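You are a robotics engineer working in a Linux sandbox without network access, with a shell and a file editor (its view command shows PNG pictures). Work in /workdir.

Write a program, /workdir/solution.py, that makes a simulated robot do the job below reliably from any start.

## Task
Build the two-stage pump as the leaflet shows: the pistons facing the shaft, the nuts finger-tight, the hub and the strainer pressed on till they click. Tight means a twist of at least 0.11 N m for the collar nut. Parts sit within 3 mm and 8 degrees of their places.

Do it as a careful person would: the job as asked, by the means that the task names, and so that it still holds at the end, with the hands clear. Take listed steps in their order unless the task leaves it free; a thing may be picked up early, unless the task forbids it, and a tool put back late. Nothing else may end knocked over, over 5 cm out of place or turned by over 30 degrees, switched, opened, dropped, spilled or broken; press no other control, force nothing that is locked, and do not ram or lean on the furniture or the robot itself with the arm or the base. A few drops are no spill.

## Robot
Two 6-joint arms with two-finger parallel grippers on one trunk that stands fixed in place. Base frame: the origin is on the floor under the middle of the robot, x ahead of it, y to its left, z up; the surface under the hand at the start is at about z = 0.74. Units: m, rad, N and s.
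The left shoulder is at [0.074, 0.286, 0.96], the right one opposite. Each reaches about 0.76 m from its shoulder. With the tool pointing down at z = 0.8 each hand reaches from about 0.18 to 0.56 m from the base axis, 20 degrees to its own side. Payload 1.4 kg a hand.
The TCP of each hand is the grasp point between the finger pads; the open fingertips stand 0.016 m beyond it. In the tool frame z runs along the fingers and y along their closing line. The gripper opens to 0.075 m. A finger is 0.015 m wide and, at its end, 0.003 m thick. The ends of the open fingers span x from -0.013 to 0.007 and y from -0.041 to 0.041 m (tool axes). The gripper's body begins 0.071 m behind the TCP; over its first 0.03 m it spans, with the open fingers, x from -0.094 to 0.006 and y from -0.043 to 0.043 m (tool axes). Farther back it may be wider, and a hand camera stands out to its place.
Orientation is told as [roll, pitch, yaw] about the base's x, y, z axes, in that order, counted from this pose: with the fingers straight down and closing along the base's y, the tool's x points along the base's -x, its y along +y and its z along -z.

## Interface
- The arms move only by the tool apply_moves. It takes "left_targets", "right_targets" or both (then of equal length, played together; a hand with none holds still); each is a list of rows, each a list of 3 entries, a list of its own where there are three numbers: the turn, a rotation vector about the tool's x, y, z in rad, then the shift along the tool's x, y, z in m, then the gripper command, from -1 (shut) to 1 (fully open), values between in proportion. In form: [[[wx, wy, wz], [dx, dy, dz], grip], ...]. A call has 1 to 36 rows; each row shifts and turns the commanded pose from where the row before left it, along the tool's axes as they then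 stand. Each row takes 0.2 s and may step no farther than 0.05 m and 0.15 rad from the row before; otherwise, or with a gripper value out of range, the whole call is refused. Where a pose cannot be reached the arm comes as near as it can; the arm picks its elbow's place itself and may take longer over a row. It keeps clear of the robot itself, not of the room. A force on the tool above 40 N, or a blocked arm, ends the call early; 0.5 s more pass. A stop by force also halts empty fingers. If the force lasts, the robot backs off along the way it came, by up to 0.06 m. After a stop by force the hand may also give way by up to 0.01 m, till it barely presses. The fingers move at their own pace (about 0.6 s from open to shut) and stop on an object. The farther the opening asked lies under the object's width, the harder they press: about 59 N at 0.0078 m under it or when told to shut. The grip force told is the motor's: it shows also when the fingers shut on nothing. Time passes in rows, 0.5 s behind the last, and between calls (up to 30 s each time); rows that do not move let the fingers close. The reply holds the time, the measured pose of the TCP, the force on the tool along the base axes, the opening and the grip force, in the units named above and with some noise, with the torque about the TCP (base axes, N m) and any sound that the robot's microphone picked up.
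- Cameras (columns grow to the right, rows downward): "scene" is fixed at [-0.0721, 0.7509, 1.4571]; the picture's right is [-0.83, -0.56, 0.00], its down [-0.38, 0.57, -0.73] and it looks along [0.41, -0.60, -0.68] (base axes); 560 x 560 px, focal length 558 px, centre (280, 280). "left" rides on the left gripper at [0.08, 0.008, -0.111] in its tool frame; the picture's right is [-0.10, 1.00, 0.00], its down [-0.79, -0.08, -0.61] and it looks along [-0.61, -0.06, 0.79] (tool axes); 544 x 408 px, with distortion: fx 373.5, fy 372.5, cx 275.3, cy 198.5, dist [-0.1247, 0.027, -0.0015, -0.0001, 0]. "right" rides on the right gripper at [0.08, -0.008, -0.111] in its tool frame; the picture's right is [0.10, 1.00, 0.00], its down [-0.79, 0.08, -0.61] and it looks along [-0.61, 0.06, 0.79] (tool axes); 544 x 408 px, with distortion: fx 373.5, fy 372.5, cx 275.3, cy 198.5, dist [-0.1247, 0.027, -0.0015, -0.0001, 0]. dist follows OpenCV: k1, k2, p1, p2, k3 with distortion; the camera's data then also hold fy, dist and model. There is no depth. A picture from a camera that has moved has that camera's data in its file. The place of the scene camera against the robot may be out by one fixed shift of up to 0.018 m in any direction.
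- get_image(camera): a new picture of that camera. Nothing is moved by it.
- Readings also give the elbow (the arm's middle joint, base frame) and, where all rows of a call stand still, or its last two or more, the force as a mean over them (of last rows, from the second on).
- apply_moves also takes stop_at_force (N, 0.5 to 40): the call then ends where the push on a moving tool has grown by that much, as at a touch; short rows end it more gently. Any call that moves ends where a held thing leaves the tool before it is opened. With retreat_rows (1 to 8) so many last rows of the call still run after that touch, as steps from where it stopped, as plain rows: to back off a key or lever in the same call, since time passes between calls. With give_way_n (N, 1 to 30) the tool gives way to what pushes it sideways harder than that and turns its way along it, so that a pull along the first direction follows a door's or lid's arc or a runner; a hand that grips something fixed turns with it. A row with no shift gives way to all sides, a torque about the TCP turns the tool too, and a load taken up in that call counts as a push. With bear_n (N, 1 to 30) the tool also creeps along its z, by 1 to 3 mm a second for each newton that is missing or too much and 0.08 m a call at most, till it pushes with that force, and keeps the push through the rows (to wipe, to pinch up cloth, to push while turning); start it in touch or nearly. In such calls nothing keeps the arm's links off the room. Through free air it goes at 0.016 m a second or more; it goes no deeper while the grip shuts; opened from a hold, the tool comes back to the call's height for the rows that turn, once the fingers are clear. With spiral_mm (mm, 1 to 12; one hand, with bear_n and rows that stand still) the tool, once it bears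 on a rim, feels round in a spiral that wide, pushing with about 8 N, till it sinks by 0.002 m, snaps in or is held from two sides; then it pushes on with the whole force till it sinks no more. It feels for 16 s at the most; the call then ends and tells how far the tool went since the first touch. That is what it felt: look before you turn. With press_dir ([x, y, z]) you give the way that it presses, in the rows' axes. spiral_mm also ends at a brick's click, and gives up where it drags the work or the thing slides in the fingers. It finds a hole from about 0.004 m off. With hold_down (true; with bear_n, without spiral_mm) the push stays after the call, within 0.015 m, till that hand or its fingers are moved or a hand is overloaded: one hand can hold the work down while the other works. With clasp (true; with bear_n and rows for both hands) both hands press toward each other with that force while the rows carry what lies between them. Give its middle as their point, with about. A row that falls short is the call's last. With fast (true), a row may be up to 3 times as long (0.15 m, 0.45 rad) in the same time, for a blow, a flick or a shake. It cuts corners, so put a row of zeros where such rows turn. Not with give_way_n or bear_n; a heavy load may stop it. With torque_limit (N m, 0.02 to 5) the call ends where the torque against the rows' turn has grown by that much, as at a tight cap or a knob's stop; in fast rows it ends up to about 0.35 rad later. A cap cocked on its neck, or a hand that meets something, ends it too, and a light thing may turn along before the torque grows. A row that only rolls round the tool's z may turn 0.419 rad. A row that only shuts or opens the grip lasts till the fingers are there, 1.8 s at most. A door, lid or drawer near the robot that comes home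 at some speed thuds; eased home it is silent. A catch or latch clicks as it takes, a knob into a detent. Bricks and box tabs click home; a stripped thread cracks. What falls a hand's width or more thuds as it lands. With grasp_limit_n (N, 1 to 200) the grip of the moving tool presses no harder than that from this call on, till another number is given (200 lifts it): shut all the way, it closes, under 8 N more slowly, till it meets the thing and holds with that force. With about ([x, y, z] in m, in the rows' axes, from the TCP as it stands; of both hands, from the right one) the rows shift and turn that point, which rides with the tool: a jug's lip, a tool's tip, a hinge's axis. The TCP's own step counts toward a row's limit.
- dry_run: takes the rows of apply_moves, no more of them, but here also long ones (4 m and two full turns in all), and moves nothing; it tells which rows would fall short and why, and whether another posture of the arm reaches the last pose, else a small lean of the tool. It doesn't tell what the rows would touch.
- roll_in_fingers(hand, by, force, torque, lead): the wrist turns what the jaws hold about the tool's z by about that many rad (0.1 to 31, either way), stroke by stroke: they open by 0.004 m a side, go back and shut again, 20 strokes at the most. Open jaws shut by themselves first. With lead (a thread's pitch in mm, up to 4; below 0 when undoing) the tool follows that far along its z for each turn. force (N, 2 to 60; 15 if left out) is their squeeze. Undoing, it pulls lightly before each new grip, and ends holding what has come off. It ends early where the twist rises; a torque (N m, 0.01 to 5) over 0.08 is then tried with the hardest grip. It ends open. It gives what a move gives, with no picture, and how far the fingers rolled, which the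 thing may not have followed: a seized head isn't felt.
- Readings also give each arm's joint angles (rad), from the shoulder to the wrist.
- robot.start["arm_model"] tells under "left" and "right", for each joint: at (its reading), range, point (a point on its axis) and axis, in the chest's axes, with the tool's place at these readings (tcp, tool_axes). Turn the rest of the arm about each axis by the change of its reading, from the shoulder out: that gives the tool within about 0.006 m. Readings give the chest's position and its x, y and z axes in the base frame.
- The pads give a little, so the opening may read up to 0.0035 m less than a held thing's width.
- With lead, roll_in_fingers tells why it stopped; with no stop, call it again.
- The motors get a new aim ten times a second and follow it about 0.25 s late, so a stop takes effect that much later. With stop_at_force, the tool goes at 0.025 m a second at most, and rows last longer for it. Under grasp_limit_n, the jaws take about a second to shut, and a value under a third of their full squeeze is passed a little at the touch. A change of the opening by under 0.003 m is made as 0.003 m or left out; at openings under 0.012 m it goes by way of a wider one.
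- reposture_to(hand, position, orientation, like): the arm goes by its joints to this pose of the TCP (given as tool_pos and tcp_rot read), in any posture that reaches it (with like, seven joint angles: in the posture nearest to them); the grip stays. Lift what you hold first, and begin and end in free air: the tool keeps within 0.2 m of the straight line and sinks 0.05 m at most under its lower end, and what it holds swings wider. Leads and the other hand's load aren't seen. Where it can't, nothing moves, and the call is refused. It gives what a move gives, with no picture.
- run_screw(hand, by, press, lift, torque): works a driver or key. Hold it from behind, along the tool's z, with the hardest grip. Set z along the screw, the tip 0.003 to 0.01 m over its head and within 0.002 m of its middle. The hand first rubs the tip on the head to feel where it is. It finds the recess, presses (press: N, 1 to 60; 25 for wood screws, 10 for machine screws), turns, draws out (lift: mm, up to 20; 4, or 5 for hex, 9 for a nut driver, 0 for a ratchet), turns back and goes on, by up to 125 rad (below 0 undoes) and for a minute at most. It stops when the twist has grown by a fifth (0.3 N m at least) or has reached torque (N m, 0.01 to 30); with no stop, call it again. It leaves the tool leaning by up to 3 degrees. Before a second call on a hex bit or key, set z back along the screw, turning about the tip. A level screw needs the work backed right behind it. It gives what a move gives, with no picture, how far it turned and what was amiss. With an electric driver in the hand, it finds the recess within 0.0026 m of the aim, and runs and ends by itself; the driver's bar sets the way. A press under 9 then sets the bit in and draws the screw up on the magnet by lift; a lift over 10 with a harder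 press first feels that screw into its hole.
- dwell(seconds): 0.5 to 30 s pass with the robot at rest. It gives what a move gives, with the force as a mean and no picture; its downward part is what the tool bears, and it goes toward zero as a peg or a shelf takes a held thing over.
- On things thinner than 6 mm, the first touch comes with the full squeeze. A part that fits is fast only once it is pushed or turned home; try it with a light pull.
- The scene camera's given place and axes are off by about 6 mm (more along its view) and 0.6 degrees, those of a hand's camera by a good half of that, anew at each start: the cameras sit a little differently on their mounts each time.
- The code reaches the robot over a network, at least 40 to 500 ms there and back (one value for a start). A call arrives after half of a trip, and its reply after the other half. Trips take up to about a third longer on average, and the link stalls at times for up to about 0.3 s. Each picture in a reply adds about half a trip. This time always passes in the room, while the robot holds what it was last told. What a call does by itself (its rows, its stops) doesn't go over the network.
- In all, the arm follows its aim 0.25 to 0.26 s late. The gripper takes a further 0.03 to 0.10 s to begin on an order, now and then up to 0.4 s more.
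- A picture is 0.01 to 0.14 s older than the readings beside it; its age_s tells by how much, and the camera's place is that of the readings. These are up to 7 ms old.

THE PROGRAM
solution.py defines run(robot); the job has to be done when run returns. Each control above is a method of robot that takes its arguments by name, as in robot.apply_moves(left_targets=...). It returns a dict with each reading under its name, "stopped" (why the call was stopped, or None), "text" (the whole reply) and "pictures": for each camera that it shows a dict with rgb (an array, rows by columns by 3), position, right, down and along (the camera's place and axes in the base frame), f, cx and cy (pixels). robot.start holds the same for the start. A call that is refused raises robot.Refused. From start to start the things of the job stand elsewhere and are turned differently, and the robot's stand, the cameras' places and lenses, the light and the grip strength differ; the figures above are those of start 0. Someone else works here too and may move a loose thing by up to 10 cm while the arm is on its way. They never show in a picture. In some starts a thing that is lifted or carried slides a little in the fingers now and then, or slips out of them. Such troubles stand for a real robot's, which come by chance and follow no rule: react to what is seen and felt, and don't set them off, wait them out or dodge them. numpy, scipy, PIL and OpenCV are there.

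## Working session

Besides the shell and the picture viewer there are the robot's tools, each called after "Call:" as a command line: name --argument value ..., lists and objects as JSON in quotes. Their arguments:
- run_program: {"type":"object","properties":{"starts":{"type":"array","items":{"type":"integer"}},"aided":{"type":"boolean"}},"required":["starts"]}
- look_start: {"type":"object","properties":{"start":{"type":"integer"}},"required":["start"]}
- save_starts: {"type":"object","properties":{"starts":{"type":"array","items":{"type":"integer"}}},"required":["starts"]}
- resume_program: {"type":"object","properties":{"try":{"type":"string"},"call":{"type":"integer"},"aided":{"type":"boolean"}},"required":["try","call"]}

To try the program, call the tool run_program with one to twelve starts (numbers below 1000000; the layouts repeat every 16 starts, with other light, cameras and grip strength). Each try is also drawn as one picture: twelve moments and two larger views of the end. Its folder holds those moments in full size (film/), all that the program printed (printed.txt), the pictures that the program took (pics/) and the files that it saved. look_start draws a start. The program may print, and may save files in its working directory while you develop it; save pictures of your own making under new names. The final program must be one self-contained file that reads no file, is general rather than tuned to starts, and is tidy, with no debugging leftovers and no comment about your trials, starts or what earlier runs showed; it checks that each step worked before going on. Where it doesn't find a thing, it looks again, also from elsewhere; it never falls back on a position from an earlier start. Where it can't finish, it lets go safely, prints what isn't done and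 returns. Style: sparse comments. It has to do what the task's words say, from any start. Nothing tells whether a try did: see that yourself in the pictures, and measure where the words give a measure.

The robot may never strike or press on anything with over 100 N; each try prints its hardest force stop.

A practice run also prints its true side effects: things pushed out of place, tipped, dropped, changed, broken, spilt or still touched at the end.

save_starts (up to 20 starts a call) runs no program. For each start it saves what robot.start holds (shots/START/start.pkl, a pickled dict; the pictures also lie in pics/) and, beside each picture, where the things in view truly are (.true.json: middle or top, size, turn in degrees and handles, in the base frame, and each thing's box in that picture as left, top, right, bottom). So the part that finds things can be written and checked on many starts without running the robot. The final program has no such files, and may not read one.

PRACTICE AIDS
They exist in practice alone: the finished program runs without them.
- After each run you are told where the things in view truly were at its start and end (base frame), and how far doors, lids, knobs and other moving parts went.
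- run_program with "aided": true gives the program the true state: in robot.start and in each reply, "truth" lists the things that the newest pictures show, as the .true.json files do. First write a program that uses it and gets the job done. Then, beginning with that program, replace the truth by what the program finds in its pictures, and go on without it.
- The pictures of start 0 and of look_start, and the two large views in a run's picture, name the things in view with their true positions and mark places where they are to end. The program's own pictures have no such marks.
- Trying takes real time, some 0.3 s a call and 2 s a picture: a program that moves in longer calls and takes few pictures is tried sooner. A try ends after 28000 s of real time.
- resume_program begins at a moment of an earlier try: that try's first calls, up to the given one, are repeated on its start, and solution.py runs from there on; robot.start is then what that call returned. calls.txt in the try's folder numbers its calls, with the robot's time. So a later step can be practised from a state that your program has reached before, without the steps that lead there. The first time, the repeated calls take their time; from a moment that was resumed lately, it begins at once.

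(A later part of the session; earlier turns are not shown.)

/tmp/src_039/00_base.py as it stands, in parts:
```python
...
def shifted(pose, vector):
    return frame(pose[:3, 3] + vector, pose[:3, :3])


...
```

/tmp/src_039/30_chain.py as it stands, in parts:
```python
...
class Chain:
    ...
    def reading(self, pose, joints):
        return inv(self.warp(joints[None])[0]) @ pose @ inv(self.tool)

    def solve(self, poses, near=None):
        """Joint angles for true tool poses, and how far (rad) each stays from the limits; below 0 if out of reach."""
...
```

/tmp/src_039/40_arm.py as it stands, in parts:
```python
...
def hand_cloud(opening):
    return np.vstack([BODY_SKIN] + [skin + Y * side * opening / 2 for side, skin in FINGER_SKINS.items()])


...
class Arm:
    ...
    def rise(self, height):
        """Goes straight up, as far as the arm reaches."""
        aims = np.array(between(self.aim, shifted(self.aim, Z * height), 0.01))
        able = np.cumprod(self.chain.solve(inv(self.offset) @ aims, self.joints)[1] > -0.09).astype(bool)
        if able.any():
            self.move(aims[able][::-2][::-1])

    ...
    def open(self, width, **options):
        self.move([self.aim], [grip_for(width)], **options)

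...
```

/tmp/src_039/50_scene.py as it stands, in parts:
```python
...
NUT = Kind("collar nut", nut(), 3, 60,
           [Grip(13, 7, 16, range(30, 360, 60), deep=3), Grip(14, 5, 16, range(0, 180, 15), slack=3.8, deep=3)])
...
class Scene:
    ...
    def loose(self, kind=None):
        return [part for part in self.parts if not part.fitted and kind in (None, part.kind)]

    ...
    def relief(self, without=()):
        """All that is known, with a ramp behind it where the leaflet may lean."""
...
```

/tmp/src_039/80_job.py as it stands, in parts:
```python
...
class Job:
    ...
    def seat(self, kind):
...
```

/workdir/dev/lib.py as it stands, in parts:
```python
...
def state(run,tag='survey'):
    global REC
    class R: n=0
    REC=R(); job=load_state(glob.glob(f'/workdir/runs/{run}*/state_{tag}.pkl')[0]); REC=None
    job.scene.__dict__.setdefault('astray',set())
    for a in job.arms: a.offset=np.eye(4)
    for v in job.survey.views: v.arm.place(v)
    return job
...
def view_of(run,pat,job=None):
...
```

```bash
cd /workdir && cat dev/lib.py | head -80; cat mk; sed -n 1,80p dev/dbg.py; tail -30 runs/039_start38/log.txt | cut -c1-220; tail -5 runs/039_start38/mycalls.txt | cut -c1-300
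```

```text
import glob,sys,os,time
sys.path.insert(0,'/workdir/dev')
from dl import *
for _f in sorted(glob.glob('/workdir/src/*.py')):
    exec(compile(open(_f).read(),_f,'exec'),globals())
exec(compile(open('/workdir/dev/dbg.py').read(),'dbg.py','exec'),globals())
def overlay(v,items,s=2,roi=None,col=(255,255,0)):
    im=cv2.resize(v.rgb,None,fx=s,fy=s,interpolation=cv2.INTER_CUBIC)
    for it in items:
        _,_,px,n,w=v.edges(it[0],it[1],it[2] if len(it)>2 else ())
        for u in px:
            q=np.round((u+0.5)*s-0.5).astype(int)
            if s>=4: cv2.circle(im,tuple(int(a) for a in q),1,col,-1)
            else: im[max(q[1],0):q[1]+1+(s>2),max(q[0],0):q[0]+1+(s>2)]=col
    if roi is not None:
        c,r=roi; c=np.round(np.array(c)*s).astype(int); r=int(r*s); im=np.pad(im,((r,r),(r,r),(0,0)))[max(c[1],0):max(c[1],0)+2*r,max(c[0],0):max(c[0],0)+2*r]
    return im[::-1,::-1]
def state(run,tag='survey'):
    global REC
    class R: n=0
    REC=R(); job=load_state(glob.glob(f'/workdir/runs/{run}*/state_{tag}.pkl')[0]); REC=None
    job.scene.__dict__.setdefault('astray',set())
    for a in job.arms: a.offset=np.eye(4)
    for v in job.survey.views: v.arm.place(v)
    return job
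def score_scene(sc,truth,verbose=True):
    TP=truth_parts([t for t in truth if t['name']!='gear board']); pairs=[]
    for q in TP:
        c=[(norm((p.middle-q.middle)[:2]),i) for i,p in enumerate(sc.parts) if p.kind is q.kind]
        if c and min(c)[0]<.04: pairs.append((q,sc.parts[min(c)[1]]))
        else: print('MISSING',q.kind.name,q.middle)
    a=np.array([q.middle[:2] for q,p in pairs]); b=np.array([p.middle[:2] for q,p in pairs]); u,_,vt=np.linalg.svd((b-b.mean(0)).T@(a-a.mean(0))); R=u@vt
    e=(b-b.mean(0))-(a-a.mean(0))@R.T; th=math.atan2(R[1,0],R[0,0]); out=[]
    for (q,p),d in zip(pairs,e):
        dy=wrap(yaw_of(p.pose)-yaw_of(q.pose)-th,q.kind.period)/DEG if q.kind.period and q.upright else math.acos(np.clip(p.pose[:3,2]@q.pose[:3,2],-1,1))/DEG
        out.append('%s b%.1f e%.0f z%.0f y%.0f'%(q.kind.name.split()[-1][:4],p.belief,norm(d)*1e3,(p.middle-q.middle)[2]*1e3,dy))
    if verbose: print(' | '.join(out))
    print('extra',[(p.kind.name,round(p.belief,1),p.middle.round(2)) for p in sc.guesses if p not in [b for a,b in pairs]])
def view_of(run,pat,job=None):
    f=sorted(glob.glob(glob.glob('/workdir/runs/%s*'%run)[0]+'/v/%s'%pat))[0]; v=pickle.load(open(f,'rb'))
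    V=View.__new__(View); V.__dict__.update(v['cam']); V.rgb=v['rgb']; V._slopes=V._tints=None; V.opening=v['opening']; V.pose=v['mount']
    mask=np.zeros(V.rgb.shape[:2],np.uint8)
    for side,shape in FINGERS.items():
        for wedge in shape.pieces: cv2.fillConvexPoly(mask,cv2.convexHull(np.round(V.pixels(wedge.corners()*MM+Y*side*V.opening/2)).astype(np.int32)),1)
    V.blocked=cv2.dilate(mask,np.ones((5,5),np.uint8))>0; V.pose=v['pose']; V.tool=v['tool']; V.rec=v
    if job: V.arm=job.arms[v['side']=='right']
    return V
#!/bin/bash
# ./mk [dbg DRIVER] [-r RUN:TAG]   or   ./mk final
cd /workdir; python - "$@" <<'P'
import glob,sys,re,symtable,builtins,pickle
a=sys.argv[1:]; res=None
if '-r' in a:
    i=a.index('-r'); run,tag=a[i+1].split(':'); del a[i:i+2]
    d=glob.glob('/workdir/runs/%s*'%(run if '_' in run else '%03d_'%int(run)))[0]; res=f'{d}/state_{tag}.pkl'
    print(d.split('/')[-1],[l for l in open(d+'/log.txt') if 'STATE %s '%tag in l])
stop=99
if '-s' in a:
    i=a.index('-s'); stop=int(a[i+1]); del a[i:i+2]
final=a==['final']
parts=[open(f).read().strip('\n') for f in sorted(glob.glob('src/*.py'))+([] if final else ['dev/%s.py'%x for x in a])]
s='\n\n\n'.join(parts)+'\n'
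s=''.join(l for l in s.splitlines(True) if not l.rstrip().endswith('#dbg')) if final else s+'RESUME=%r\nSTOP=%r\n'%(res,stop)
t=symtable.symtable(s,'s','exec'); g={x.get_name() for x in t.get_symbols() if x.is_assigned() or x.is_imported()}|set(dir(builtins))|({'CALLS'} if not final else set())
def walk(t):
    for x in t.get_symbols():
        if x.is_global() and x.get_name() not in g and not x.is_declared_global() and x.get_name()!='JOB': print('UNDEFINED',t.get_name(),x.get_name())
    for c in t.get_children(): walk(c)
walk(t); open('solution.py','w').write(s); print(s.count('\n'),'lines')
P
import os, pickle, time, io, sys
np.set_printoptions(precision=2,suppress=True,linewidth=220)
class Rec:
    def __init__(s,robot,n=0): s.robot=robot; s.start=robot.start; s.n=n; s.Refused=robot.Refused; s.last=robot.start; s.seen=None; s.cpu=time.process_time(); globals().update(CALLS=open('mycalls.txt','w'),LOG=open('log.txt','w'))
    def __getattr__(s,name):
        f=getattr(s.robot,name)
        def call(**kw):
            t0=time.time(); c0=time.process_time(); r=f(**kw); s.n+=1
            rows=kw.get('left_targets') or kw.get('right_targets') or []; side='left' if 'left_targets' in kw else 'right'
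            extra=[l[:200] for l in r.get('text','').split('\n') if not l.startswith(('time','left_','right_','chest','left joints','right joints','stops so far'))] if name!='get_image' else ''
            CALLS.write(f"{s.n} {name} {side if rows else ''} rows {len(rows)} {({k:v for k,v in kw.items() if 'targets' not in k})} cpu {c0-s.cpu:.2f} wall {time.time()-t0:.2f} sim {r.get('time_s',0)-s.last['time_s'] if 'time_s' in r else 0:.1f} | {r.get(side+'_tool_pos')} {r.get(side+'_wrist_force')} {r.get(side+'_wrist_torque')} op {r.get(side+'_opening')} | {r.get('stopped') or ''} {extra or ''}\n"); CALLS.flush(); s.cpu=time.process_time()
            if 'time_s' in r: s.last=r
            if 'truth' in r and r['truth']: s.seen=r['truth']
            return r
        return call
REC=LOG=None; T0=time.time(); SHOWN=[0]
def fmt(a):
    if isinstance(a,(float,np.floating)): return '%.3g'%a
    if isinstance(a,np.ndarray): return '['+' '.join(('%.1f' if np.abs(a).max()>1.5 else '%.3f')%v for v in a.ravel())+']'
    if isinstance(a,list): return ' '.join(fmt(v) for v in a)
    return str(a)
def note(*a): print(f'{REC.n if REC else 0:4d}',*[fmt(v) for v in a],flush=True,file=LOG)
def sounds(arm):
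    return [l[:160] for l in arm.reply['text'].split('\n') if not l.startswith(('time','left_','right_','chest','left joints','right joints','stopped in','stops so'))]
def show(view,tag,sights):
    if REC is None: return
    os.makedirs('v',exist_ok=True); SHOWN[0]+=1
    px=[view.edges(*s[1:])[2] for s in sights]
    pickle.dump(dict(rgb=view.rgb,px=px,tag=tag,n=REC.n,pose=view.pose,tool=view.tool,side=view.arm.side,opening=view.opening,mount=view.arm.mount,
       truth=getattr(REC,'seen',None),solids=[(name_of(s[1]),s[2]) for s in sights],others=[(name_of(o[0]),o[1]) for o in sights[0][3]],
       cam=dict(focal=view.focal,centre=view.centre,dist=view.dist),pump=JOB.scene.pump),open(f'v/{REC.n:04d}_{SHOWN[0]:04d}_{tag}.pkl','wb'))
def named():
    d={'HOUSING':HOUSING}
    for k in KINDS: d['K:'+k.name]=k; d['S:'+k.name]=k.shape
    for n,v in globals().items():
        if isinstance(v,Shape): d[n]=v
    return d
def name_of(o): return next((n for n,v in named().items() if v is o),'?')
def save_state(job,tag):
    keep=job.mishaps; job.mishaps=None
    try: save_state_(job,tag)
    finally: job.mishaps=keep
def save_state_(job,tag):
    ids={id(v):n for n,v in named().items()}; ids[id(REC)]='REC'
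    for n,v in globals().items():
        if isinstance(v,type) and v.__module__==Job.__module__: ids[id(v)]='C:'+n
    class P(pickle.Pickler):
        def persistent_id(s,o): return ids.get(id(o))
        def reducer_override(s,o):
            if id(type(o)) in ids: return (object.__new__,(type(o),),{k:({} if k=='_grown' else None if k in('_slopes','_tints') else v) for k,v in o.__dict__.items()})
            return NotImplemented
    P(open(f'state_{tag}.pkl','wb')).dump((REC.n,job)); note('STATE',tag,'real %.0f s'%(time.time()-T0),'sim',REC.last['time_s'])
def load_state(path):
    d=named(); d['REC']=REC
    class U(pickle.Unpickler):
        def persistent_load(s,n): return globals()[n[2:]] if n.startswith('C:') else d[n]
    REC.n,job=U(open(path,'rb')).load(); return job
def truth_parts(T):
    out=[]
    for t in T:
        k=[k for k in KINDS if k.name==t['name']][0]; yaw=(t['yaw']+(90 if k in(PLATE,CARRIER) else 0))*DEG
        R=rot(Z*yaw) if t['tilt']<45 else rot(Z*(yaw+math.pi/2))@rot(Y*t['tilt']*DEG)
        out.append(Part(k,frame(np.array(t['centre'])-R@k.shape.middle,R)))
        if t['tilt']<45: out[-1].pose[2,3]=t['foot_top_z'][0]
    return out

def dbg_lead(arm):
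    if REC: CALLS.write('      lead %s\n'%fmt(gaps(arm.command[None],arm.reading[None])[0]*1e3))

def dbg_start(job):
    global REC,JOB
    REC=Rec(job.arms[0].robot)
    if RESUME:
        job=load_state(RESUME); job.done=getattr(job,'done',len(job.scene.fitted()))
        for a in job.arms: a.__dict__.setdefault('heard',''); a.__dict__.setdefault('failures',[])
        job.scene.ground=Scene().ground; job.scene.__dict__.setdefault('astray',set()); job.placed=None; job.__dict__.setdefault('considered',[]); job.mishaps=(Trouble,REC.Refused,ValueError,IndexError,cv2.error)
    for a in job.arms: a.robot=REC
    JOB=job; return job

def dbg_build(self):
 577 collar nut right 3.76 True tool [31.2 0.0] [0.552 -0.206 0.748] 13
 580   seen drive spider [-0.7 -2.3 0.0 0.0 0.0 0.0]
 580   part 0.624 0.53 133 [0.2 -1.9 0.4 0.0 -0.0 -7.0]
 582   part 0.621 0.537 123 [0.0 -0.2 -0.0 -0.0 -0.0 3.5]
 589   closed 12.2 13 0 [-2.0 -0.3 -0.2 0.2 -1.7 4.2] [2.3 -0.4 0.4]
 591   held 0.617 83.4 [0.6 0.1 1.0 0.1 -3.3 -1.3] slid 0.618 wide 0.642 [0.8 0.1 0.9 0.1 -29.8 -5.1]
 593   pump 0.529 426 [1.3 0.0 1.0 1.3 -5.1 5.0] [0.2 0.2 0.2 2.1 2.8 3.0]
 593   held 0.603 83.3 [0.2 -0.0 -0.1 -0.1 -2.4 -1.8] slid 0.605 wide 0.615 [0.7 -0.0 -0.3 -0.3 -25.8 -7.0]
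 593   align [-0.4 1.7 3.0 0.7 -4.8 13.4]
 601   pump 0.495 439 [-1.3 1.2 0.1 1.4 -0.5 5.0] [0.2 0.2 0.2 2.1 2.8 3.0]
 601   held 0.604 82.5 [0.1 0.0 -0.0 -0.0 -2.1 -4.1] slid 0.606 wide 0.611 [0.3 0.0 -0.2 0.0 -21.2 -10.3]
 601   align [-1.4 1.0 0.1 -2.7 3.9 0.6]
 606   pump 0.5 443 [-0.8 0.9 1.0 1.0 -0.8 4.8] [0.2 0.2 0.2 2.1 2.7 2.9]
 606   held 0.591 82.7 [-0.0 0.0 -0.0 -0.0 -2.1 -2.4] slid 0.591 wide 0.599 [-0.0 0.0 -0.1 -0.1 -19.8 -5.1]
 606   align [1.1 2.8 2.6 1.1 -2.2 4.8]
 611   pump 0.524 424 [0.4 -0.6 0.0 1.4 -2.6 1.1] [0.2 0.2 0.2 2.0 2.7 2.9]
 611   held 0.597 82.8 [-0.0 -0.0 0.0 -0.1 -2.1 -2.9] slid 0.596 wide 0.606 [0.0 0.0 -0.0 -0.1 -19.2 -7.0]
 611   align [2.0 0.3 1.7 2.0 -2.5 1.2]
 616   press 5.74 [-0.6 -1.7 -5.0 -10.5 16.1 0.7] [1.4 0.6 7.0] 
 619   tug 1.11 [-2.8 -2.7 -4.8] 12.2
 620   tug 1.68 [-1.6 -2.7 -7.4] 12.2
 624 spanner left 1.23 120 pitch 19.6
 624 TROUBLE the right arm can't reach there 
 624 TROUBLE the right arm can't reach there 
 624 TROUBLE the right arm can't reach there 
 624 TROUBLE the right arm can't reach there 
 624 TROUBLE the right arm can't reach there 
 624 TROUBLE the right arm can't reach there 
 624 TROUBLE the right arm can't reach there 
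 624 TROUBLE the right arm can't reach there 
      lead [-0.8 0.8 0.8 3.0 -2.5 2.5]
623 apply_moves right rows 1 {} cpu 0.00 wall 1.33 sim 1.4 | [0.4997, 0.0917, 0.8494] [-1.7, -1.4, -0.2] [0.0, 0.0, 0.03] op 0.0201 |  
      lead [-1.9 -0.5 1.9 1.0 -0.7 1.5]
624 apply_moves right rows 2 {} cpu 0.02 wall 1.03 sim 1.3 | [0.5004, 0.0914, 0.8704] [0.4, 0.7, -0.2] [0.02, -0.05, 0.01] op 0.0201 |  
      lead [-2.6 -0.5 1.4 -0.5 2.1 3.0]
```

```bash
cd /workdir && cat src/77_nuts.py; sed -n 1,150p src/50_scene.py
```

```text
# ---------------------------------------------------------------- running a nut down its stud

THREAD, RUN, TIGHT, NOTCH = 1.25 * MM, 6.6 * MM, 0.22, 15 * DEG
STROKES = [NUT.grips[0].grasps([30 * DEG], pitch * DEG)[0] for pitch in PITCHES + [-12]]


class Spanner:
    """Turns a nut with the fingers, in strokes about the stud. Angles count clockwise from a stroke's beginning."""

    def __init__(self, handler, nut, level):
        self.handler, self.nut, self.level, self.free = handler, nut, level, True

    def choose(self):
        """Picks the arm, its lean and the longest stroke for which it has room."""
        handler, nut = self.handler, self.nut
        others, options = handler.scene.relief([nut]), []
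        places = np.array([nut.pose @ flat(yaw=-k * NOTCH) for k in range(24)])
        for arm in handler.arms:
            cost = pose_costs(arm, NUT, places, STROKES, others)
            for notches, price in ((12, 0.0), (8, 0.3), (4, 1.2)):
                worst = np.max([np.roll(cost, -k, 0) for k in range(notches + 1)], 0) + price
                options.append((worst.min(), arm, notches, *np.unravel_index(worst.argmin(), worst.shape)))
        cost, self.arm, notches, first, grasp = min(options, key=lambda option: option[0])
        if cost == np.inf:
            raise Failure("no hand has room to turn the nut")
        self.sweep, self.grasp, self.yaw = notches * NOTCH, STROKES[grasp], yaw_of(places[first])
        self.angle, self.bias = -first % 4 * NOTCH, np.zeros(3)
        note("spanner", self.arm.side, cost, notches * 15, "pitch", self.grasp.pose[2, 0] / -DEG)  #dbg

    @property
    def height(self):
        return self.nut.pose[2, 3] - self.level

    def tool(self, angle, sunk=0.0):
        x, y, z = self.nut.pose[:3, 3]
        return flat(x, y, max(z - sunk, self.level), self.yaw - angle) @ self.grasp.pose

    def see(self):
        view = self.arm.look()
        self.handler.survey.locate(self.arm, view)
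        if not self.handler.see_fitted(self.arm, view, self.nut):
            raise Trouble("the nut isn't seen on its thread")

    def reach(self):
        arm, relief = self.arm, self.handler.scene.relief()
        self.handler.survey.make_way(arm, relief)
        arm.travel(shifted(self.tool(self.angle), Z * 0.017), relief, self.grasp.opening)
        self.see()
        arm.settle(shifted(self.tool(self.angle), Z * 0.014), MM, 3)
        if arm.sink(self.tool(self.angle), MM) > 3 * MM:
            raise Trouble("the fingers meet something by the nut")
        self.bias = (arm.aim[:3, 3] - arm.pose[:3, 3]) / 2

    def arc(self, start, end, step, sunk=0.0):
        count = int(abs(end - start) / step) + 1
        return [shifted(self.tool(angle, sunk), self.bias) for angle in np.linspace(start, end, count + 1)[1:]]

    def spin(self, turn):
        """Quick strokes, each with a light push, while the nut is still well above its seat."""
        aims, grips = [self.arm.aim], []
        for stroke in range(max(int(turn / self.sweep), 1)):
            sunk = THREAD * (stroke + 1) * self.sweep / math.tau
            fore, back = self.arc(self.angle, self.sweep, 0.425, sunk + 0.5 * MM), self.arc(self.sweep, 0, 0.425, sunk)
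            aims += aims[-1:] + fore + 2 * fore[-1:] + back
            grips += [-1] * (len(fore) + 2) + [grip_for(self.grasp.opening)] * (len(back) + 1)
            self.angle = 0.0
        if not self.arm.move(aims[1:], grips, fast=True):
            raise Trouble("the nut doesn't run freely")
        self.bias += self.arm.gap(self.tool(0, sunk))[:3] / 2

    def pull(self):
        """A slow stroke; tells how far it went before the twist stopped it."""
        arm, start = self.arm, self.angle
        fore = [arm.aim] + self.arc(start, self.sweep, 0.14)
        arm.move(fore, [-1] * len(fore), torque_limit=TIGHT)
        self.angle = self.sweep / 2 + yaw_of(self.tool(self.sweep / 2) @ inv(arm.pose))
        sunk = min(THREAD * (self.angle - start) / math.tau, self.height - 1.6 * MM)
        self.nut.pose = shifted(self.nut.pose, -Z * max(sunk, 0))
        note("  pull", start / DEG, self.angle / DEG, arm.opening * 1e3, np.array(arm.reply[arm.side + "_wrist_torque"]), arm.force, arm.reply["stopped"], sounds(arm))  #dbg
        return self.angle - start if "torque" in (arm.reply["stopped"] or "") else np.inf

    def regrip(self):
        start, self.angle = self.angle, wrap(self.angle, 60 * DEG)
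        back = [self.arm.aim] + self.arc(start, self.angle, 0.425)
        self.arm.move(back, [grip_for(self.grasp.opening)] * len(back), fast=True)
        self.bias += self.arm.gap(self.tool(self.angle))[:3] / 2

    def finish(self):
        """Slow strokes till the twist stops two in a row, the second one at once."""
        before = np.inf
        for _ in range(int((3 + max(self.height, 0) / THREAD) * math.tau / self.sweep) + 4):
            went = self.pull()
            if before < np.inf and went < 12 * DEG:
                return True
            before = went
            if self.angle > self.sweep - 20 * DEG:
                self.regrip()
        return False

    def tighten(self):
        self.choose()
        self.reach()
        self.level = max(self.level, self.nut.pose[2, 3] - RUN)
        note("  first", self.height * 1e3, (self.level - self.handler.scene.on_pump(z=86)[2, 3]) * 1e3)  #dbg
        while self.free and (before := self.height) > 2.4 * MM:
            self.free = False
            self.spin(min((before - 1.6 * MM) / THREAD, 2) * math.tau)
            self.see()
            self.free = self.height < before - 0.25 * MM
            note("  spun", self.height * 1e3, self.bias * 1e3, self.arm.reply["time_s"])  #dbg
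        tight = self.finish()
        self.arm.open(self.grasp.opening)
        self.see()
        self.arm.shift(Z * 0.017)
        note("  tight", tight, self.height * 1e3)  #dbg
        if not tight or self.height > 4 * MM:
            raise Trouble("the nut isn't tight on the carrier")
# ---------------------------------------------------------------- what stands on the table

class Grasp:
    """A tool pose in a part's frame, with the opening that holds the part and the one that passes it. Fingers that
    meet the part aslant stand `skew` wider till it turns with them; then `slant` changes its pose in the hand."""

    def __init__(self, pose, width, opening, price=0.0, skew=0.0, slant=None):
        self.pose, self.width, self.opening, self.price, self.skew, self.slant = pose, width, opening, price, skew, slant

    def moved(self, move, price=0.0):
        return Grasp(move @ self.pose, self.width, self.opening, self.price + price, self.skew, self.slant)


class Grip:
    """Two faces of a part, `width` apart along y about `at`, that the fingertips may pass from `top` down to `low`,
    the lower finger of a rolled hand down to `deep`. The part offers them again turned by each of `yaws`."""

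    def __init__(self, width, low, top, yaws=range(0, 360, 10), at=(0, 0), slack=4.5, deep=None):
        self.width, self.low, self.top, self.slack, self.deep = np.array([width, low, top, slack, deep or low]) * MM
        self.yaws, self.at = np.array(yaws) * DEG, np.array(at) * MM

    def grasps(self, yaws, pitch, roll=0.0, flip=0.0, rise=0.0, price=0.0):
        """A positive pitch leans the hand toward its camera; a roll lifts one finger above the other."""
        cos, sin = math.cos(roll), math.sin(roll)
        depth = self.top - self.low - rise
        if roll:
            depth = min(self.top - self.deep - rise - self.slack * sin, (self.width * sin + 9 * MM) / cos)
        width, bite = self.width * cos + depth * sin, depth * cos - self.width * sin
        rotation = rot(X * roll) @ rot(Z * flip) @ rot(-Y * pitch) @ DOWN
        crossing = np.r_[np.clip(6 * math.sin(pitch), -4, 4) * MM, 0, TIP - max(abs(pitch) - 0.7, 0) * 8 * MM]
        drop = (6 * MM - abs(crossing[0])) * abs(math.sin(pitch))
        middle = np.r_[self.at + [0, (width * cos - self.width) / 2], self.top - depth + width * sin / 2 + drop]
        pose, price = frame(middle - rotation @ crossing, rotation), price + max(0.0, 6 - bite / MM) * 0.5
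        square = turned(pose, -X * roll, np.r_[self.at + [0, self.width / 2], self.top])
        square[1, 3] = self.at[1]
        grasp = Grasp(pose, self.width, width + 2 * self.slack, price, width - self.width, inv(square) @ pose)
        return [grasp.moved(flat(yaw=yaw)) for yaw in yaws if bite > 2.4 * MM]

    def side_grasps(self, down):
        """For a part on its side, in whose frame `down` points down; the fingers close about level."""
        grasps = []
        for yaw in self.yaws[np.abs(polar(1.0, self.yaws + math.pi / 2) @ down[:2]) < 0.25]:
            line = rot(Z * yaw) @ Y
            along = unit(down - line * (down @ line))
            for closing in (line, -line)[:1 if len(self.yaws) > 30 else 2]:
                for pitch in np.arange(-50, 58, 6) * DEG:
                    rotation = rot(-closing * pitch) @ np.c_[np.cross(closing, along), closing, along]
                    for height in np.linspace(self.low + 2 * MM, self.top - 4 * MM, 3):
                        for bite, price in ((8 * MM, 1.0), (4.5 * MM, 1.7)):
                            place = rot(Z * yaw) @ np.r_[self.at, height] - rotation @ [5 * MM * math.sin(pitch), 0, TIP - bite]
                            grasps.append(Grasp(frame(place, rotation), self.width, self.width + 2 * self.slack,
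                                                price + 6 * abs(down @ line)))
        return grasps


class Wall(Grip):
    """The grip with one finger in a ring's bore, which takes only so much of the finger's widening end."""

    def __init__(self, outer, bore, low, top):
        inner, self.bore = math.sqrt(bore ** 2 - 7 ** 2), bore * MM
        super().__init__(outer - inner, low, top, range(0, 360, 15), (0, -(outer + inner) / 2), 2.8)

    def grasps(self, yaws, pitch, roll=0.0, flip=0.0, rise=0.0, price=0.0):
        side = round(math.cos(flip))
        for more in np.arange(12) * MM:
            for grasp in super().grasps([0], pitch, roll, flip, rise + more, price):
                end = carry(grasp.pose, FINGERS[side].points + Y * side * grasp.opening / 2 + Z * MM)
                end = end[end[:, 2] < self.top + MM, :2]
                centring = -X * (end[:, 0].max() + end[:, 0].min()) / 2
                if norm(end + centring[:2]).max() < self.bore - 1.2 * MM and np.ptp(end[:, 0]) < 1.65 * self.bore:
                    return [grasp.moved(flat(yaw=yaw) @ frame(centring), 8 * roll) for yaw in yaws]
        return []

    def side_grasps(self, down):
        return []


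class Kind:
    """A sort of part. It looks the same after a turn by `period` (0: round). It is fitted by its first grip.
    It may be found `lying` at a tilt, and after a fall at any tilt up to `tumble`, on the sides given by `spins`.
    A flat part may have a `bore`, opening at that height, by which it can be dragged."""

    def __init__(self, name, pieces, count, period, grips, lying=0, tumble=180, spins=(0,), bore=0, step=1.2):
        self.name, self.count, self.period, self.grips, self.bore = name, count, period * DEG, grips, bore * MM
        self.shape = Shape(pieces, step, step / 2.4)
        self.skin, self.cloud = self.shape.skin(0.75 * step), self.shape.skin(4)
        self.height, self.radius = self.shape.high[2], norm(self.shape.hull[:, :2]).max()
        self.crown = self.cloud[self.cloud[:, 2] > 0.4 * self.height]
        usual = [(0, 0)] + [(lying, spins[0])] * (lying > 0)
        others = [(tilt, spin) for tilt in range(18, tumble + 1, 18) for spin in spins[:1 if tilt == 180 else None]]
        self.usual = len(usual)
        self.rests = [self.rest(rot(Y * tilt * DEG) @ rot(Z * spin * DEG)) for tilt, spin in usual + others]

    def rest(self, rotation):
        """The pose on level ground with the middle over the origin."""
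        pose = frame(rotation=rotation) @ frame(-self.shape.middle)
        return shifted(pose, -Z * carry(pose, self.shape.hull)[:, 2].min())


IDLER = Kind("idler gear", gear() + rod(6, 20, 41.5, 1.5, GREY), 1, 36,
             [Grip(12, 26, 40, deep=24.8), Grip(34.5, 13, 23.4, range(0, 360, 12))], spins=[18])
SHAFT = Kind("drive shaft", shaft(), 1, 36, [Grip(15, 62, 87)], lying=98, tumble=126, spins=[18])
PLATE = Kind("port plate", port_plate(), 1, 360, [Grip(37, 9, 17.6), Wall(18.4, 11.8, 8, 17.6)], tumble=36, bore=17.6)
ECCENTRIC = Kind("eccentric bearing", bearing(20, 16.4, 12.6, 9.85, 13.8, WARM), 1, 0,
                 [Grip(40, 3, 13.8), Wall(20, 9.85, 1, 13.8)], tumble=90, bore=13.8)
PISTON = Kind("piston element", piston(), 3, 360,
              [Grip(24, 11, 25.7, (0, 180), (-1, 0), deep=3), Grip(39.1, 10, 22, (90,), (0, 5.1))],
              spins=(90, 270, 0, 180))
CARRIER = Kind("bearing carrier", carrier(), 1, 120, [Grip(43, 10, 19), Wall(21.4, 17.85, 8.5, 19)],
               tumble=54, spins=(0, 30, 60, 90), bore=10)
NUT = Kind("collar nut", nut(), 3, 60,
           [Grip(13, 7, 16, range(30, 360, 60), deep=3), Grip(14, 5, 16, range(0, 180, 15), slack=3.8, deep=3)])
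BEARING = Kind("shaft bearing", bearing(17.5, 14.8, 10.5, 7.7, 10.8, GREY), 1, 0,
               [Grip(35, 4.4, 10.8, deep=2.2)], tumble=90, bore=10.8)
SPACER = Kind("bronze spacer", [Prism(circle(11.9), 0, 9.7, WARM, rims=(0.6, 1)), hole(circle(7.8), 0, 9.7, rims=(0.3, 1))],
              1, 0, [Grip(24, 2.5, 9.7)], tumble=90, bore=9.7)
HUB = Kind("coupling hub", hub(), 1, 120, [Grip(40, 3.5, 13), Grip(8.7, 14, 24, (90, 210, 330), (0, -15.3), 3.5)],
           spins=(0, 30, 60, 90))
STRAINER = Kind("suction strainer", strainer(), 1, 0, [Grip(35, 30, 52, deep=18)], lying=90)
SPIDER = Kind("drive spider", spider(), 1, 60,
              [Grip(40, 3.5, 10.3, range(0, 360, 60)), Grip(6.3, 0.5, 10.3, range(30, 360, 60), (18, 0), 3)],
              tumble=90, spins=(0, 30))
BOARD = Kind("gear board", gear_board(), 1, 180, [], tumble=0, step=2.5)
KINDS = [BOARD, PLATE, CARRIER, SHAFT, STRAINER, IDLER, ECCENTRIC, HUB, SPIDER, BEARING, PISTON, SPACER, NUT]
HOUSING = Shape(housing(), 2.5, 1.0)
HOUSING_SKIN = HOUSING.skin(1.0)
PLATE_HOLES, PLATE_BOSS = Shape(plate_holes()), Shape([Prism(circle(18.4), 7, 17.6)])


class Part:
    def __init__(self, kind, pose):
        self.kind, self.pose, self.fitted = kind, pose, False
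        self.belief, self.range, self.lift, self.spins = 5.0, 0.0, 0.0, 0.0

    @property
    def solid(self):
        return self.kind.shape, self.pose

    @property
    def middle(self):
        return carry(self.pose, self.kind.shape.middle)

    @property
    def upright(self):
        return tilt_of(self.pose) < LEVEL


class Relief:
    """The height of everything over the table. Where the hand is above it, it can also come and go straight up."""
    CELL, CORNER, SIZE = 1.5 * MM, np.array([-0.1, -0.8]), (740, 1070)
```

```bash
cd /workdir && sed -n 150,215p src/50_scene.py; sed -n 1,75p src/60_plan.py; cat dev/resync.py; sed -n 80,120p dev/dbg.py; ls runs/039_start38 runs/039_start43 | head -60; tail -3 runs/039_start38/calls.txt | cut -c1-600
```

```text
    CELL, CORNER, SIZE = 1.5 * MM, np.array([-0.1, -0.8]), (740, 1070)

    def __init__(self, clouds=(), base=None):
        self.heights = np.full(self.SIZE, TABLE, np.float32) if base is None else base.heights.copy()
        for cloud in clouds:
            np.maximum.at(self.heights, self.cells(cloud), cloud[:, 2].astype(np.float32))
        self._grown = {}

    def cells(self, points):
        cell = np.clip((points[..., :2] - self.CORNER) / self.CELL, 0, np.array(self.SIZE) - 1).astype(np.int32)
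        return cell[..., 0], cell[..., 1]

    def grown(self, margin):
        if margin not in self._grown:
            size = 2 * round(abs(margin) * MM / self.CELL) + 1
            disc = cv2.getStructuringElement(cv2.MORPH_ELLIPSE, (size, size))
            self._grown[margin] = (cv2.dilate if margin > 0 else cv2.erode)(self.heights, disc)
        return self._grown[margin]

    def hides(self, eyes, point):
        """Whether something stands between each eye and the point."""
        lines = point + (eyes - point)[:, None] * np.linspace(0, 0.9, 50)[:, None]
        return (self.grown(1.5)[self.cells(lines)] > lines[..., 2]).any(1) | behind_trunk(eyes, point)

    def bed(self, pose, cloud, ray):
        """The pose, slid a little along the ray till the cloud just touches; unchanged if there is no such place."""
        poses = np.array([shifted(pose, ray / ray[2] * height) for height in np.arange(-10, 11) * MM])
        gap = np.abs(self.rise(poses, cloud, -3))
        return poses[gap.argmin()] if gap.min() < MM else pose

    def rise(self, poses, cloud, margin):
        """How far each pose would have to rise for the cloud to clear all that is within `margin` mm sideways."""
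        heights, result = self.grown(margin), [np.zeros(0)]
        for first in range(0, len(poses), 200):
            some = np.asarray(poses[first:first + 200], np.float32)
            points = cloud.astype(np.float32) @ some[:, :3, :3].transpose(0, 2, 1) + some[:, None, :3, 3]
            result.append((heights[self.cells(points)] - points[..., 2]).max(1))
        return np.concatenate(result)


def slab(x0, x1, y0, y1, height):
    grid = np.mgrid[x0:x1:MM, y0:y1:MM].reshape(2, -1).T
    return np.c_[grid, np.full(len(grid), height)]


class Scene:
    """The pump and the parts. `guesses` holds all that was ever sighted, `parts` the likeliest set of them.
    Parts of the `astray` kinds may lie on anything and in any way."""

    def __init__(self):
        self.pump, self.guesses, self.parts, self.astray = None, [], [], set()
        self.ground = Relief([slab(-0.1, 0.155, -0.435, 0.435, 0.845)])
        self.floor = self.ground

    def on_pump(self, x=0.0, y=0.0, z=0.0, yaw=0.0):
        return self.pump @ flat(x * MM, y * MM, z * MM, yaw)

    def by_pump(self, part, within=0.14):
        return norm(carry(inv(self.pump), part.middle)[:2]) < within

    @staticmethod
    def in_reach(spot):
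        return 0.16 < spot[0] < 0.73 and abs(spot[1]) < 0.62

    def loose(self, kind=None):
        return [part for part in self.parts if not part.fitted and kind in (None, part.kind)]
# ---------------------------------------------------------------- choosing arm, grasp and pose

PITCHES = [0, 7, 14, 20, 25, 29, 33, 40]
BARE = Relief()


class Seat:
    """Where a part belongs. On its way down it has to find a hole or pin `mouth` mm above the goal. A light push
    may leave it `short` mm above the goal, and the fingers may be held up by `leeway` mm. The goals move with the
    `anchor`, if there is one."""

    def __init__(self, kind, goals, mouth, short=2.5, leeway=0, anchor=None):
        self.kind, self.goals, self.anchor = kind, np.array(goals), anchor
        self.mouth, self.short, self.leeway = mouth * MM, short * MM, leeway * MM

    def nearest(self, pose):
        return self.goals[norm(gaps(self.goals, pose[None])).argmin()]

    def follow(self, change):
        if self.kind is SHAFT:
            self.goals = self.goals @ flat(yaw=-yaw_of(change))
        else:
            self.goals = change @ self.goals


class Plan:
    def __init__(self, cost, arm, part, grasp, goal):
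        self.cost, self.arm, self.part, self.grasp, self.goal, self.final = cost, arm, part, grasp, goal, False


def cheapest(plans):
    return min((plan for plan in plans if plan and plan.cost < np.inf), key=lambda plan: plan.cost, default=None)


@functools.cache
def level_grasps(kind):
    grip, grasps = kind.grips[0], []
    for pitch in PITCHES + [-12, -24]:
        grasps += grip.grasps(grip.yaws, pitch * DEG)
        grasps += grip.grasps(grip.yaws, pitch * DEG, rise=5 * MM, price=0.4) * (kind is PISTON)
    return grasps


@functools.cache
def rough_grasps(kind):
    """Also shallow, steep and lopsided ones, which do for fetching a part from an awkward place."""
    grasps, first = list(level_grasps(kind)), kind.grips[0]
    for pitch in (46, 52, 60, -36):
        grasps += first.grasps(first.yaws, pitch * DEG)
    for grip in kind.grips:
        for flip in (0, math.pi)[:1 if len(grip.yaws) > 30 else 2]:
            for pitch in (0, 14, 26, 38, -14):
                for rise in (0, 11.5 * MM - grip.low)[:1 + (grip.low < 10 * MM)]:
                    grasps += grip.grasps(grip.yaws, pitch * DEG, 0, flip, rise, 1.0)
        for flip in (0, math.pi):
            for pitch in (0, 14, 26, 36, -14, -26):
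                for roll in (7, 13, 20, 27, 33):
                    grasps += grip.grasps(grip.yaws, pitch * DEG, roll * DEG, flip, 0, 1.5 + (roll / 22) ** 2)
    return grasps


@functools.cache
def hooks(kind):
    """Poses with the shut fingertips in the part's bore."""
    grasps = []
    for pitch in (0, 14, 26, 36, -14, -26):
        for roll in (0, 12, 20, 27, 33, 39, -12, -20, -27, -33, -39):
            rotation = rot(X * roll * DEG) @ rot(-Y * pitch * DEG) @ DOWN
            hook = Grasp(frame(Z * (kind.bore - 2 * MM) - rotation[:, 2] * TIP, rotation), 0.0, 0.0, (roll / 30) ** 2)
            grasps += [hook.moved(flat(yaw=yaw)) for yaw in turns(15)]
    return grasps


def grasps_of(part, rough=False):
    if part.upright:
_ds=dbg_start
def dbg_start(job):
    job=_ds(job)
    for a in job.arms:
        a._take(REC.start); a.command=a.reading; a.grip=grip_for(a.opening)
    return job
def dbg_build(self):
    if self.scene.pump is None:
        self.survey.calibrate(); save_state(self,"cal")
    if self.survey.views:
        self.survey.find_parts()
        note([(p.kind.name, round(float(p.belief), 1)) for p in self.scene.parts]); save_state(self,"survey")
    for kind in STEPS[self.done:STOP]:
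        self.gather()
        self.persist(self.step,kind); save_state(self,str(self.done))
Job.build=dbg_build
runs/039_start38:
calls.txt
film
film.png
log.txt
mycalls.txt
pics
printed.txt
solution.py
state_1.pkl
state_10.pkl
state_2.pkl
state_3.pkl
state_4.pkl
state_5.pkl
state_6.pkl
state_7.pkl
state_8.pkl
state_9.pkl
state_cal.pkl
state_survey.pkl
v

runs/039_start43:
calls.txt
film
film.png
log.txt
mycalls.txt
pics
printed.txt
solution.py
state_1.pkl
state_10.pkl
state_11.pkl
state_12.pkl
state_13.pkl
state_14.pkl
state_2.pkl
state_3.pkl
state_4.pkl
state_5.pkl
state_6.pkl
state_7.pkl
state_8.pkl
state_9.pkl
state_cal.pkl
state_survey.pkl
v
622 1214.7 s apply_moves
623 1216.1 s apply_moves
624 1217.4 s apply_moves
```

```bash
cd /workdir && sed -n 75,135p src/60_plan.py; cat > dev/t55.py <<'E'
exec(open('/workdir/dev/lib.py').read())
job=state('039_start38','10'); arm=job.arms[1]; sc=job.scene
V=view_of('039_start38','0611*held*',job)
nut=sc.loose(NUT)[0]; nut.pose=job.seat(NUT).goals[0]; nut.fitted=True
tool=shifted(V.tool,[0,0,0]); tool[:3,3]+= np.array([0.5004,0.0914,0.8704])-arm.chain.reading(tool,arm.chain.solve(tool)[0][0])[:3,3]
print(arm.chain.range)
for dz in (-0.02,0,0.01,0.02,0.03,0.05,0.08):
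    j,r=arm.chain.solve(shifted(tool,Z*dz)); print(dz,j,r, sc.relief().rise(shifted(tool,Z*dz)[None],hand_cloud(0.02),10))
E
python dev/t55.py; grep -v lead runs/039_start43/mycalls.txt | tail -4 | cut -c1-250; tail -22 runs/039_start43/log.txt | cut -c1-200
```

```text
    if part.upright:
        return rough_grasps(part.kind) if rough else level_grasps(part.kind)
    if tilt_of(part.pose) < 30 * DEG:
        return rough_grasps(part.kind)
    grasps = [grasp for grip in part.kind.grips for grasp in grip.side_grasps(-part.pose[2, :3])]
    own = Relief([carry(part.pose, part.kind.skin)])
    free = crowding(part.pose @ poses_of(grasps), [grasp.opening + MM for grasp in grasps], own) < np.inf
    return [grasp for grasp, able in zip(grasps, free) if able] + rough_grasps(part.kind) * (tilt_of(part.pose) < 1)


def poses_of(grasps):
    return np.array([grasp.pose for grasp in grasps]).reshape(-1, 4, 4)


def lean_cost(poses):
    pitch = np.arcsin(np.clip(-poses[:, 2, 0], -1, 1))
    return np.where(pitch < -0.02, 0.3 + np.abs(pitch / (36 * DEG)) ** 2, np.abs(pitch / (28 * DEG)) ** 2.3)


def strain(arm, poses, lift=0.0):
    """A cost for nearing the arm's limits at the poses and up to `lift` above them; infinite beyond them."""
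    joints, room = arm.chain.solve(poses)
    able = np.flatnonzero(room > 0)
    if len(able) and np.any(lift):
        raised = poses[able].copy()
        raised[:, 2, 3] += np.broadcast_to(lift, len(poses))[able]
        room[able] = np.minimum(room[able], arm.chain.solve(raised, joints[able])[1] + 0.03)
    awkward = 0.08 * joints[:, 5] ** 2 + 0.5 * (joints[:, 4] - 1.57) ** 2
    return np.where(room > 0, 4 * np.maximum(0.3 - room, 0) + awkward, np.inf)


def crowding(poses, openings, relief, leeway=0.0):
    """A cost for how near the hand comes to things at the poses; infinite where it would touch."""
    cost = np.where(relief.rise(poses, BODY_SKIN, 6) < leeway - 4 * MM, 0.0, np.inf)
    for side, skin in FINGER_SKINS.items():
        fingers = poses.copy()
        fingers[:, :3, 3] += poses[:, :3, 1] * side * np.reshape(openings, (-1, 1)) / 2
        for margin, price in ((1.5, np.inf), (3, 1.0), (6, 0.4), (10, 0.15)):
            able = np.flatnonzero(np.isfinite(cost))
            cost[able[relief.rise(fingers[able], skin, margin) > leeway]] += price
    return cost


def bare_costs(place, grasps):
    """The cost of each grasp for a part at that place on an empty table, whatever the arm."""
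    poses = place @ poses_of(grasps)
    return lean_cost(poses) + crowding(poses, [grasp.opening for grasp in grasps], BARE) + 99 * (poses[:, 2, 2] > -0.4)


def pose_costs(arm, kind, places, grasps, others, leeway=0.0):
    """For each place of a part (rows) and each grasp (columns), the cost of having the hand there."""
    poses = (places[:, None] @ poses_of(grasps)).reshape(-1, 4, 4)
    cost = np.full(len(poses), np.inf)
    away = poses[:, :2, 3] - arm.chain.shoulder[:2]
    spin = np.arctan2(-poses[:, 0, 1], poses[:, 1, 1]) - np.arctan2(away[:, 1], away[:, 0])
    able = np.flatnonzero((poses[:, 2, 2] < -0.4) & (np.cos(spin) > -0.6) & (norm(away - 0.25 * poses[:, :2, 2]) < 0.56))
    lift = np.repeat(others.rise(places, kind.cloud, MARGIN), len(grasps))[able]
    cost[able] = strain(arm, poses[able], np.maximum(lift, 0.02) + HEADROOM) + lean_cost(poses[able])
    able = np.flatnonzero(np.isfinite(cost))
    cost[able] += crowding(poses[able], np.tile([grasp.opening for grasp in grasps], len(places))[able], others, leeway)
    for failure in arm.failures:
[[-2.58  3.02]
 [-1.54  2.06]
 [ 0.45  3.05]
 [-1.54  1.54]
 [ 0.03  3.11]
 [-2.06  2.06]]
-0.02 [[ 0.69  1.19  0.52  0.95  1.38 -0.23]] [-0.03] [0.]
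0 [[ 0.69  1.29  0.24  1.13  1.38 -0.24]] [-0.31] [-0.02]
0.01 [[ 0.69  1.25  0.28  1.13  1.38 -0.24]] [-1.] [-0.03]
0.02 [[ 0.69  1.44 -0.14  1.36  1.38 -0.24]] [-1.] [-0.04]
0.03 [[ 0.69  1.21  0.29  1.16  1.38 -0.24]] [-1.] [-0.05]
0.05 [[ 0.69  1.12  0.4   1.14  1.38 -0.24]] [-1.] [-0.07]
0.08 [[ 0.69  1.07  0.4   1.19  1.38 -0.24]] [-1.] [-0.1]
809 apply_moves right rows 22 {} cpu 9.24 wall 4.72 sim 14.7 | [0.6535, 0.0404, 0.8094] [-4.0, -1.7, 0.8] [-0.02, 0.0, -0.01] op 0.0751 |  
810 get_image  rows 0 {'camera': 'right'} cpu 0.00 wall 0.70 sim 0.0 | None None None op None |  
811 apply_moves right rows 2 {} cpu 33.86 wall 9.40 sim 31.5 | [0.6542, 0.0402, 0.839] [5.3, 3.2, -0.1] [-0.04, -0.01, 0.03] op 0.0751 |  
812 apply_moves right rows 1 {} cpu 4.11 wall 1.66 sim 5.1 | [0.6541, 0.04, 0.8431] [0.4, 0.9, -1.8] [-0.03, 0.0, 0.0] op 0.0751 |  
 808   seen suction strainer suction strainer [-3.4 12.4 -10.3 88.3 -340.7 -30.2]
 808 suction strainer right 9.31 False tool [45.1 1.5] [0.673 0.060 0.758] 35
 810   seen  [0.000 0.000 0.000 0.000 0.000 0.000]
 810 SEARCH suction strainer [0.673 0.060 0.758]
 810 views 4 0.0863 0.0476
 810 views 8 0.0718 0.0556
 810 views 21 0.0638 0.105
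 810 views 23 0.0471 0.1
 810 suction strainer right 4.07 False tool [0.8 -38.5] [0.700 -0.049 0.762] 35
 810 TROUBLE the right arm can't reach there 
 811 suction strainer right 4.48 False tool [-8.7 41.8] [0.700 -0.049 0.762] 35
 811 TROUBLE the right arm can't reach there 
 812 suction strainer right 5.27 False tool [0.8 -38.5] [0.700 -0.049 0.762] 35
 812 TROUBLE the right arm can't reach there 
 812 suction strainer right 5.3 False tool [23.0 -44.6] [0.700 -0.049 0.762] 35
 812 TROUBLE the right arm can't reach there 
 812 suction strainer right 5.33 False tool [13.9 41.2] [0.700 -0.049 0.762] 35
 812 TROUBLE the right arm can't reach there 
 812 suction strainer right 5.68 False tool [-8.7 41.8] [0.700 -0.049 0.762] 35
 812 TROUBLE the right arm can't reach there 
 812 suction strainer right 6.47 False tool [0.8 -38.5] [0.700 -0.049 0.762] 35
 812 TROUBLE the right arm can't reach there 
```

```bash
cd /workdir && sed -n 215,292p src/50_scene.py; grep -n "Arm(" -r src dev/*.py | head; cat dev/ed.py
```

```text
        return [part for part in self.parts if not part.fitted and kind in (None, part.kind)]

    def fitted(self, kind=None):
        return [part for part in self.parts if part.fitted and kind in (None, part.kind)]

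    def missing(self):
        return [kind for kind in KINDS if sum(part.kind is kind and part.belief > 0.8 for part in self.parts) < kind.count]

    def fixed(self):
        return [(HOUSING, self.pump)] + [part.solid for part in self.fitted()]

    def solids(self, without=()):
        return [(HOUSING, self.pump)] + [part.solid for part in self.parts if part not in without]

    def sort_out(self):
        self.guesses, self.parts = [part for part in self.guesses if part.belief > 0], []
        for part in sorted(self.guesses, key=lambda part: -part.belief - 10 * part.fitted):
            inside = any(other.kind.shape.envelops(carry(inv(other.pose) @ part.pose, part.kind.cloud)).mean() > 0.25
                         for other in self.loose() if norm(other.middle - part.middle) < 0.12)
            if part.fitted or not inside and sum(other.kind is part.kind for other in self.parts) < part.kind.count:
                self.parts.append(part)
        self.floor = Relief(self.skins([part for part in self.loose() if part.kind is not BOARD]), self.ground)

    def lose(self, part):
        self.guesses = [other for other in self.guesses if other.kind is not part.kind or other in self.parts]
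        part.belief, part.fitted = 0, False
        self.sort_out()

    def floor_for(self, kind):
        if kind in self.astray and kind is not BOARD:
            return Relief(self.skins(self.loose(kind)), self.ground)
        return self.ground if kind is BOARD else self.floor

    def footings(self, kind, pose, eye, floor):
        """The poses along the line of sight at which the part would rest on the floor."""
        middle, level = carry(pose, kind.shape.middle), tilt_of(pose) < LEVEL
        foot = carry(pose, kind.shape.hull)[:, 2].min()
        slide = (eye - middle) / (eye - middle)[2]
        track = middle + slide * (TABLE - foot + np.arange(0, 0.1, 0.002))[:, None]
        reach = np.vstack([np.zeros(2), polar(kind.radius * 0.8, turns(90))])[:5 if kind in self.astray else 1]
        heights = np.unique(floor.heights[floor.cells(track[:, None, :2] + reach)].round(3))
        last = 0.0
        for height in heights if level else np.r_[TABLE, heights]:
            placed = shifted(pose, slide * (height - foot))
            cloud = carry(placed, kind.cloud)
            gap = cloud[:, 2] - floor.heights[floor.cells(cloud)]
            borne = abs(floor.heights[floor.cells(carry(placed, kind.shape.middle))] - height) < MM
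            if not level:
                borne = gap.min() < 6 * MM
            elif kind in self.astray:
                borne = (np.abs(gap[cloud[:, 2] < height + 2 * MM]) < 2.5 * MM).mean() > 0.4
            if borne and (gap < -4 * MM).mean() < 0.1 and height > last + (2 if level else 7) * MM:
                last = height
                yield placed

    def skins(self, without):
        return [carry(self.pump, HOUSING_SKIN)] + [carry(part.pose, part.kind.skin) for part in self.parts
                                                   if part not in without]

    def relief(self, without=()):
        """All that is known, with a ramp behind it where the leaflet may lean."""
        relief = Relief(self.skins(without), self.ground)
        xs, ys = (Relief.CORNER[k] + Relief.CELL * np.arange(Relief.SIZE[k]) for k in (0, 1))
        foot = np.where(np.abs(ys - self.pump[1, 3]) < 0.4, max(0.6, self.pump[0, 3] + 0.16), 0.8)
        for part in self.loose():
            beside = np.abs(ys - part.middle[1]) < 0.12
            foot[beside] = np.maximum(foot[beside], part.middle[0] + part.kind.radius + 0.025)
        relief.heights = np.maximum(relief.heights, np.clip(TABLE + 1.7 * (xs[:, None] - foot), 0, 1.03), dtype=np.float32)
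        return relief

    def free_spots(self, part):
        """Places well clear of everything else, within the patch of table on which things were found."""
        grid = np.mgrid[0.2:0.6:0.02, -0.5:0.5:0.02].reshape(2, -1).T
        grid = grid[(grid @ self.patch[:, :2].T + self.patch[:, 2] < -part.kind.radius / 2).all(1)]
        relief = self.relief([part])
        room = cv2.distanceTransform((relief.heights < TABLE + MM).astype(np.uint8), cv2.DIST_L2, 5) * Relief.CELL
        room = room[relief.cells(grid)] - part.kind.radius
        return grid[room > 0.022], room[room > 0.022]
src/80_job.py:11:        self.arms = [Arm(robot, side) for side in ("left", "right")]
dev/t13.py:16:        r=FR(n); arms=[Arm(r,h) for h in('left','right')]; sc=Scene(); sc.pump=flat(*pumps[n][:2,3],TABLE)
dev/t16.py:5:    r=Fake(n); arms=[Arm(r,s) for s in('left','right')]; sc=Scene(); sc.pump=flat(*np.ravel(P[n])[:2],TABLE); O=sc.on_pump
dev/t20.py:5:    r=Fake(n); arms=[Arm(r,s) for s in('left','right')]; sc=Scene(); sc.pump=flat(*P[n][:2,3],TABLE); O=sc.on_pump
import os
def path(f):
    f=f if f.endswith('.py') else f+'.py'
    return '/workdir/src/'+f if not f.startswith(('dev','/')) else os.path.join('/workdir',f)
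def sub(f,a,b):
    f=path(f); s=open(f).read()
    if s.count(a)!=1: print('SKIPPED',f,s.count(a),a[:90]); return
    open(f,'w').write(s.replace(a,b))
def span(f,a,b,new):
    f=path(f); s=open(f).read()
    if s.count(a)!=1: print('SKIPPED',f,s.count(a),a[:90]); return
    i=s.index(a); j=s.index(b,i) if b else len(s); open(f,'w').write(s[:i]+new+s[j:])
```

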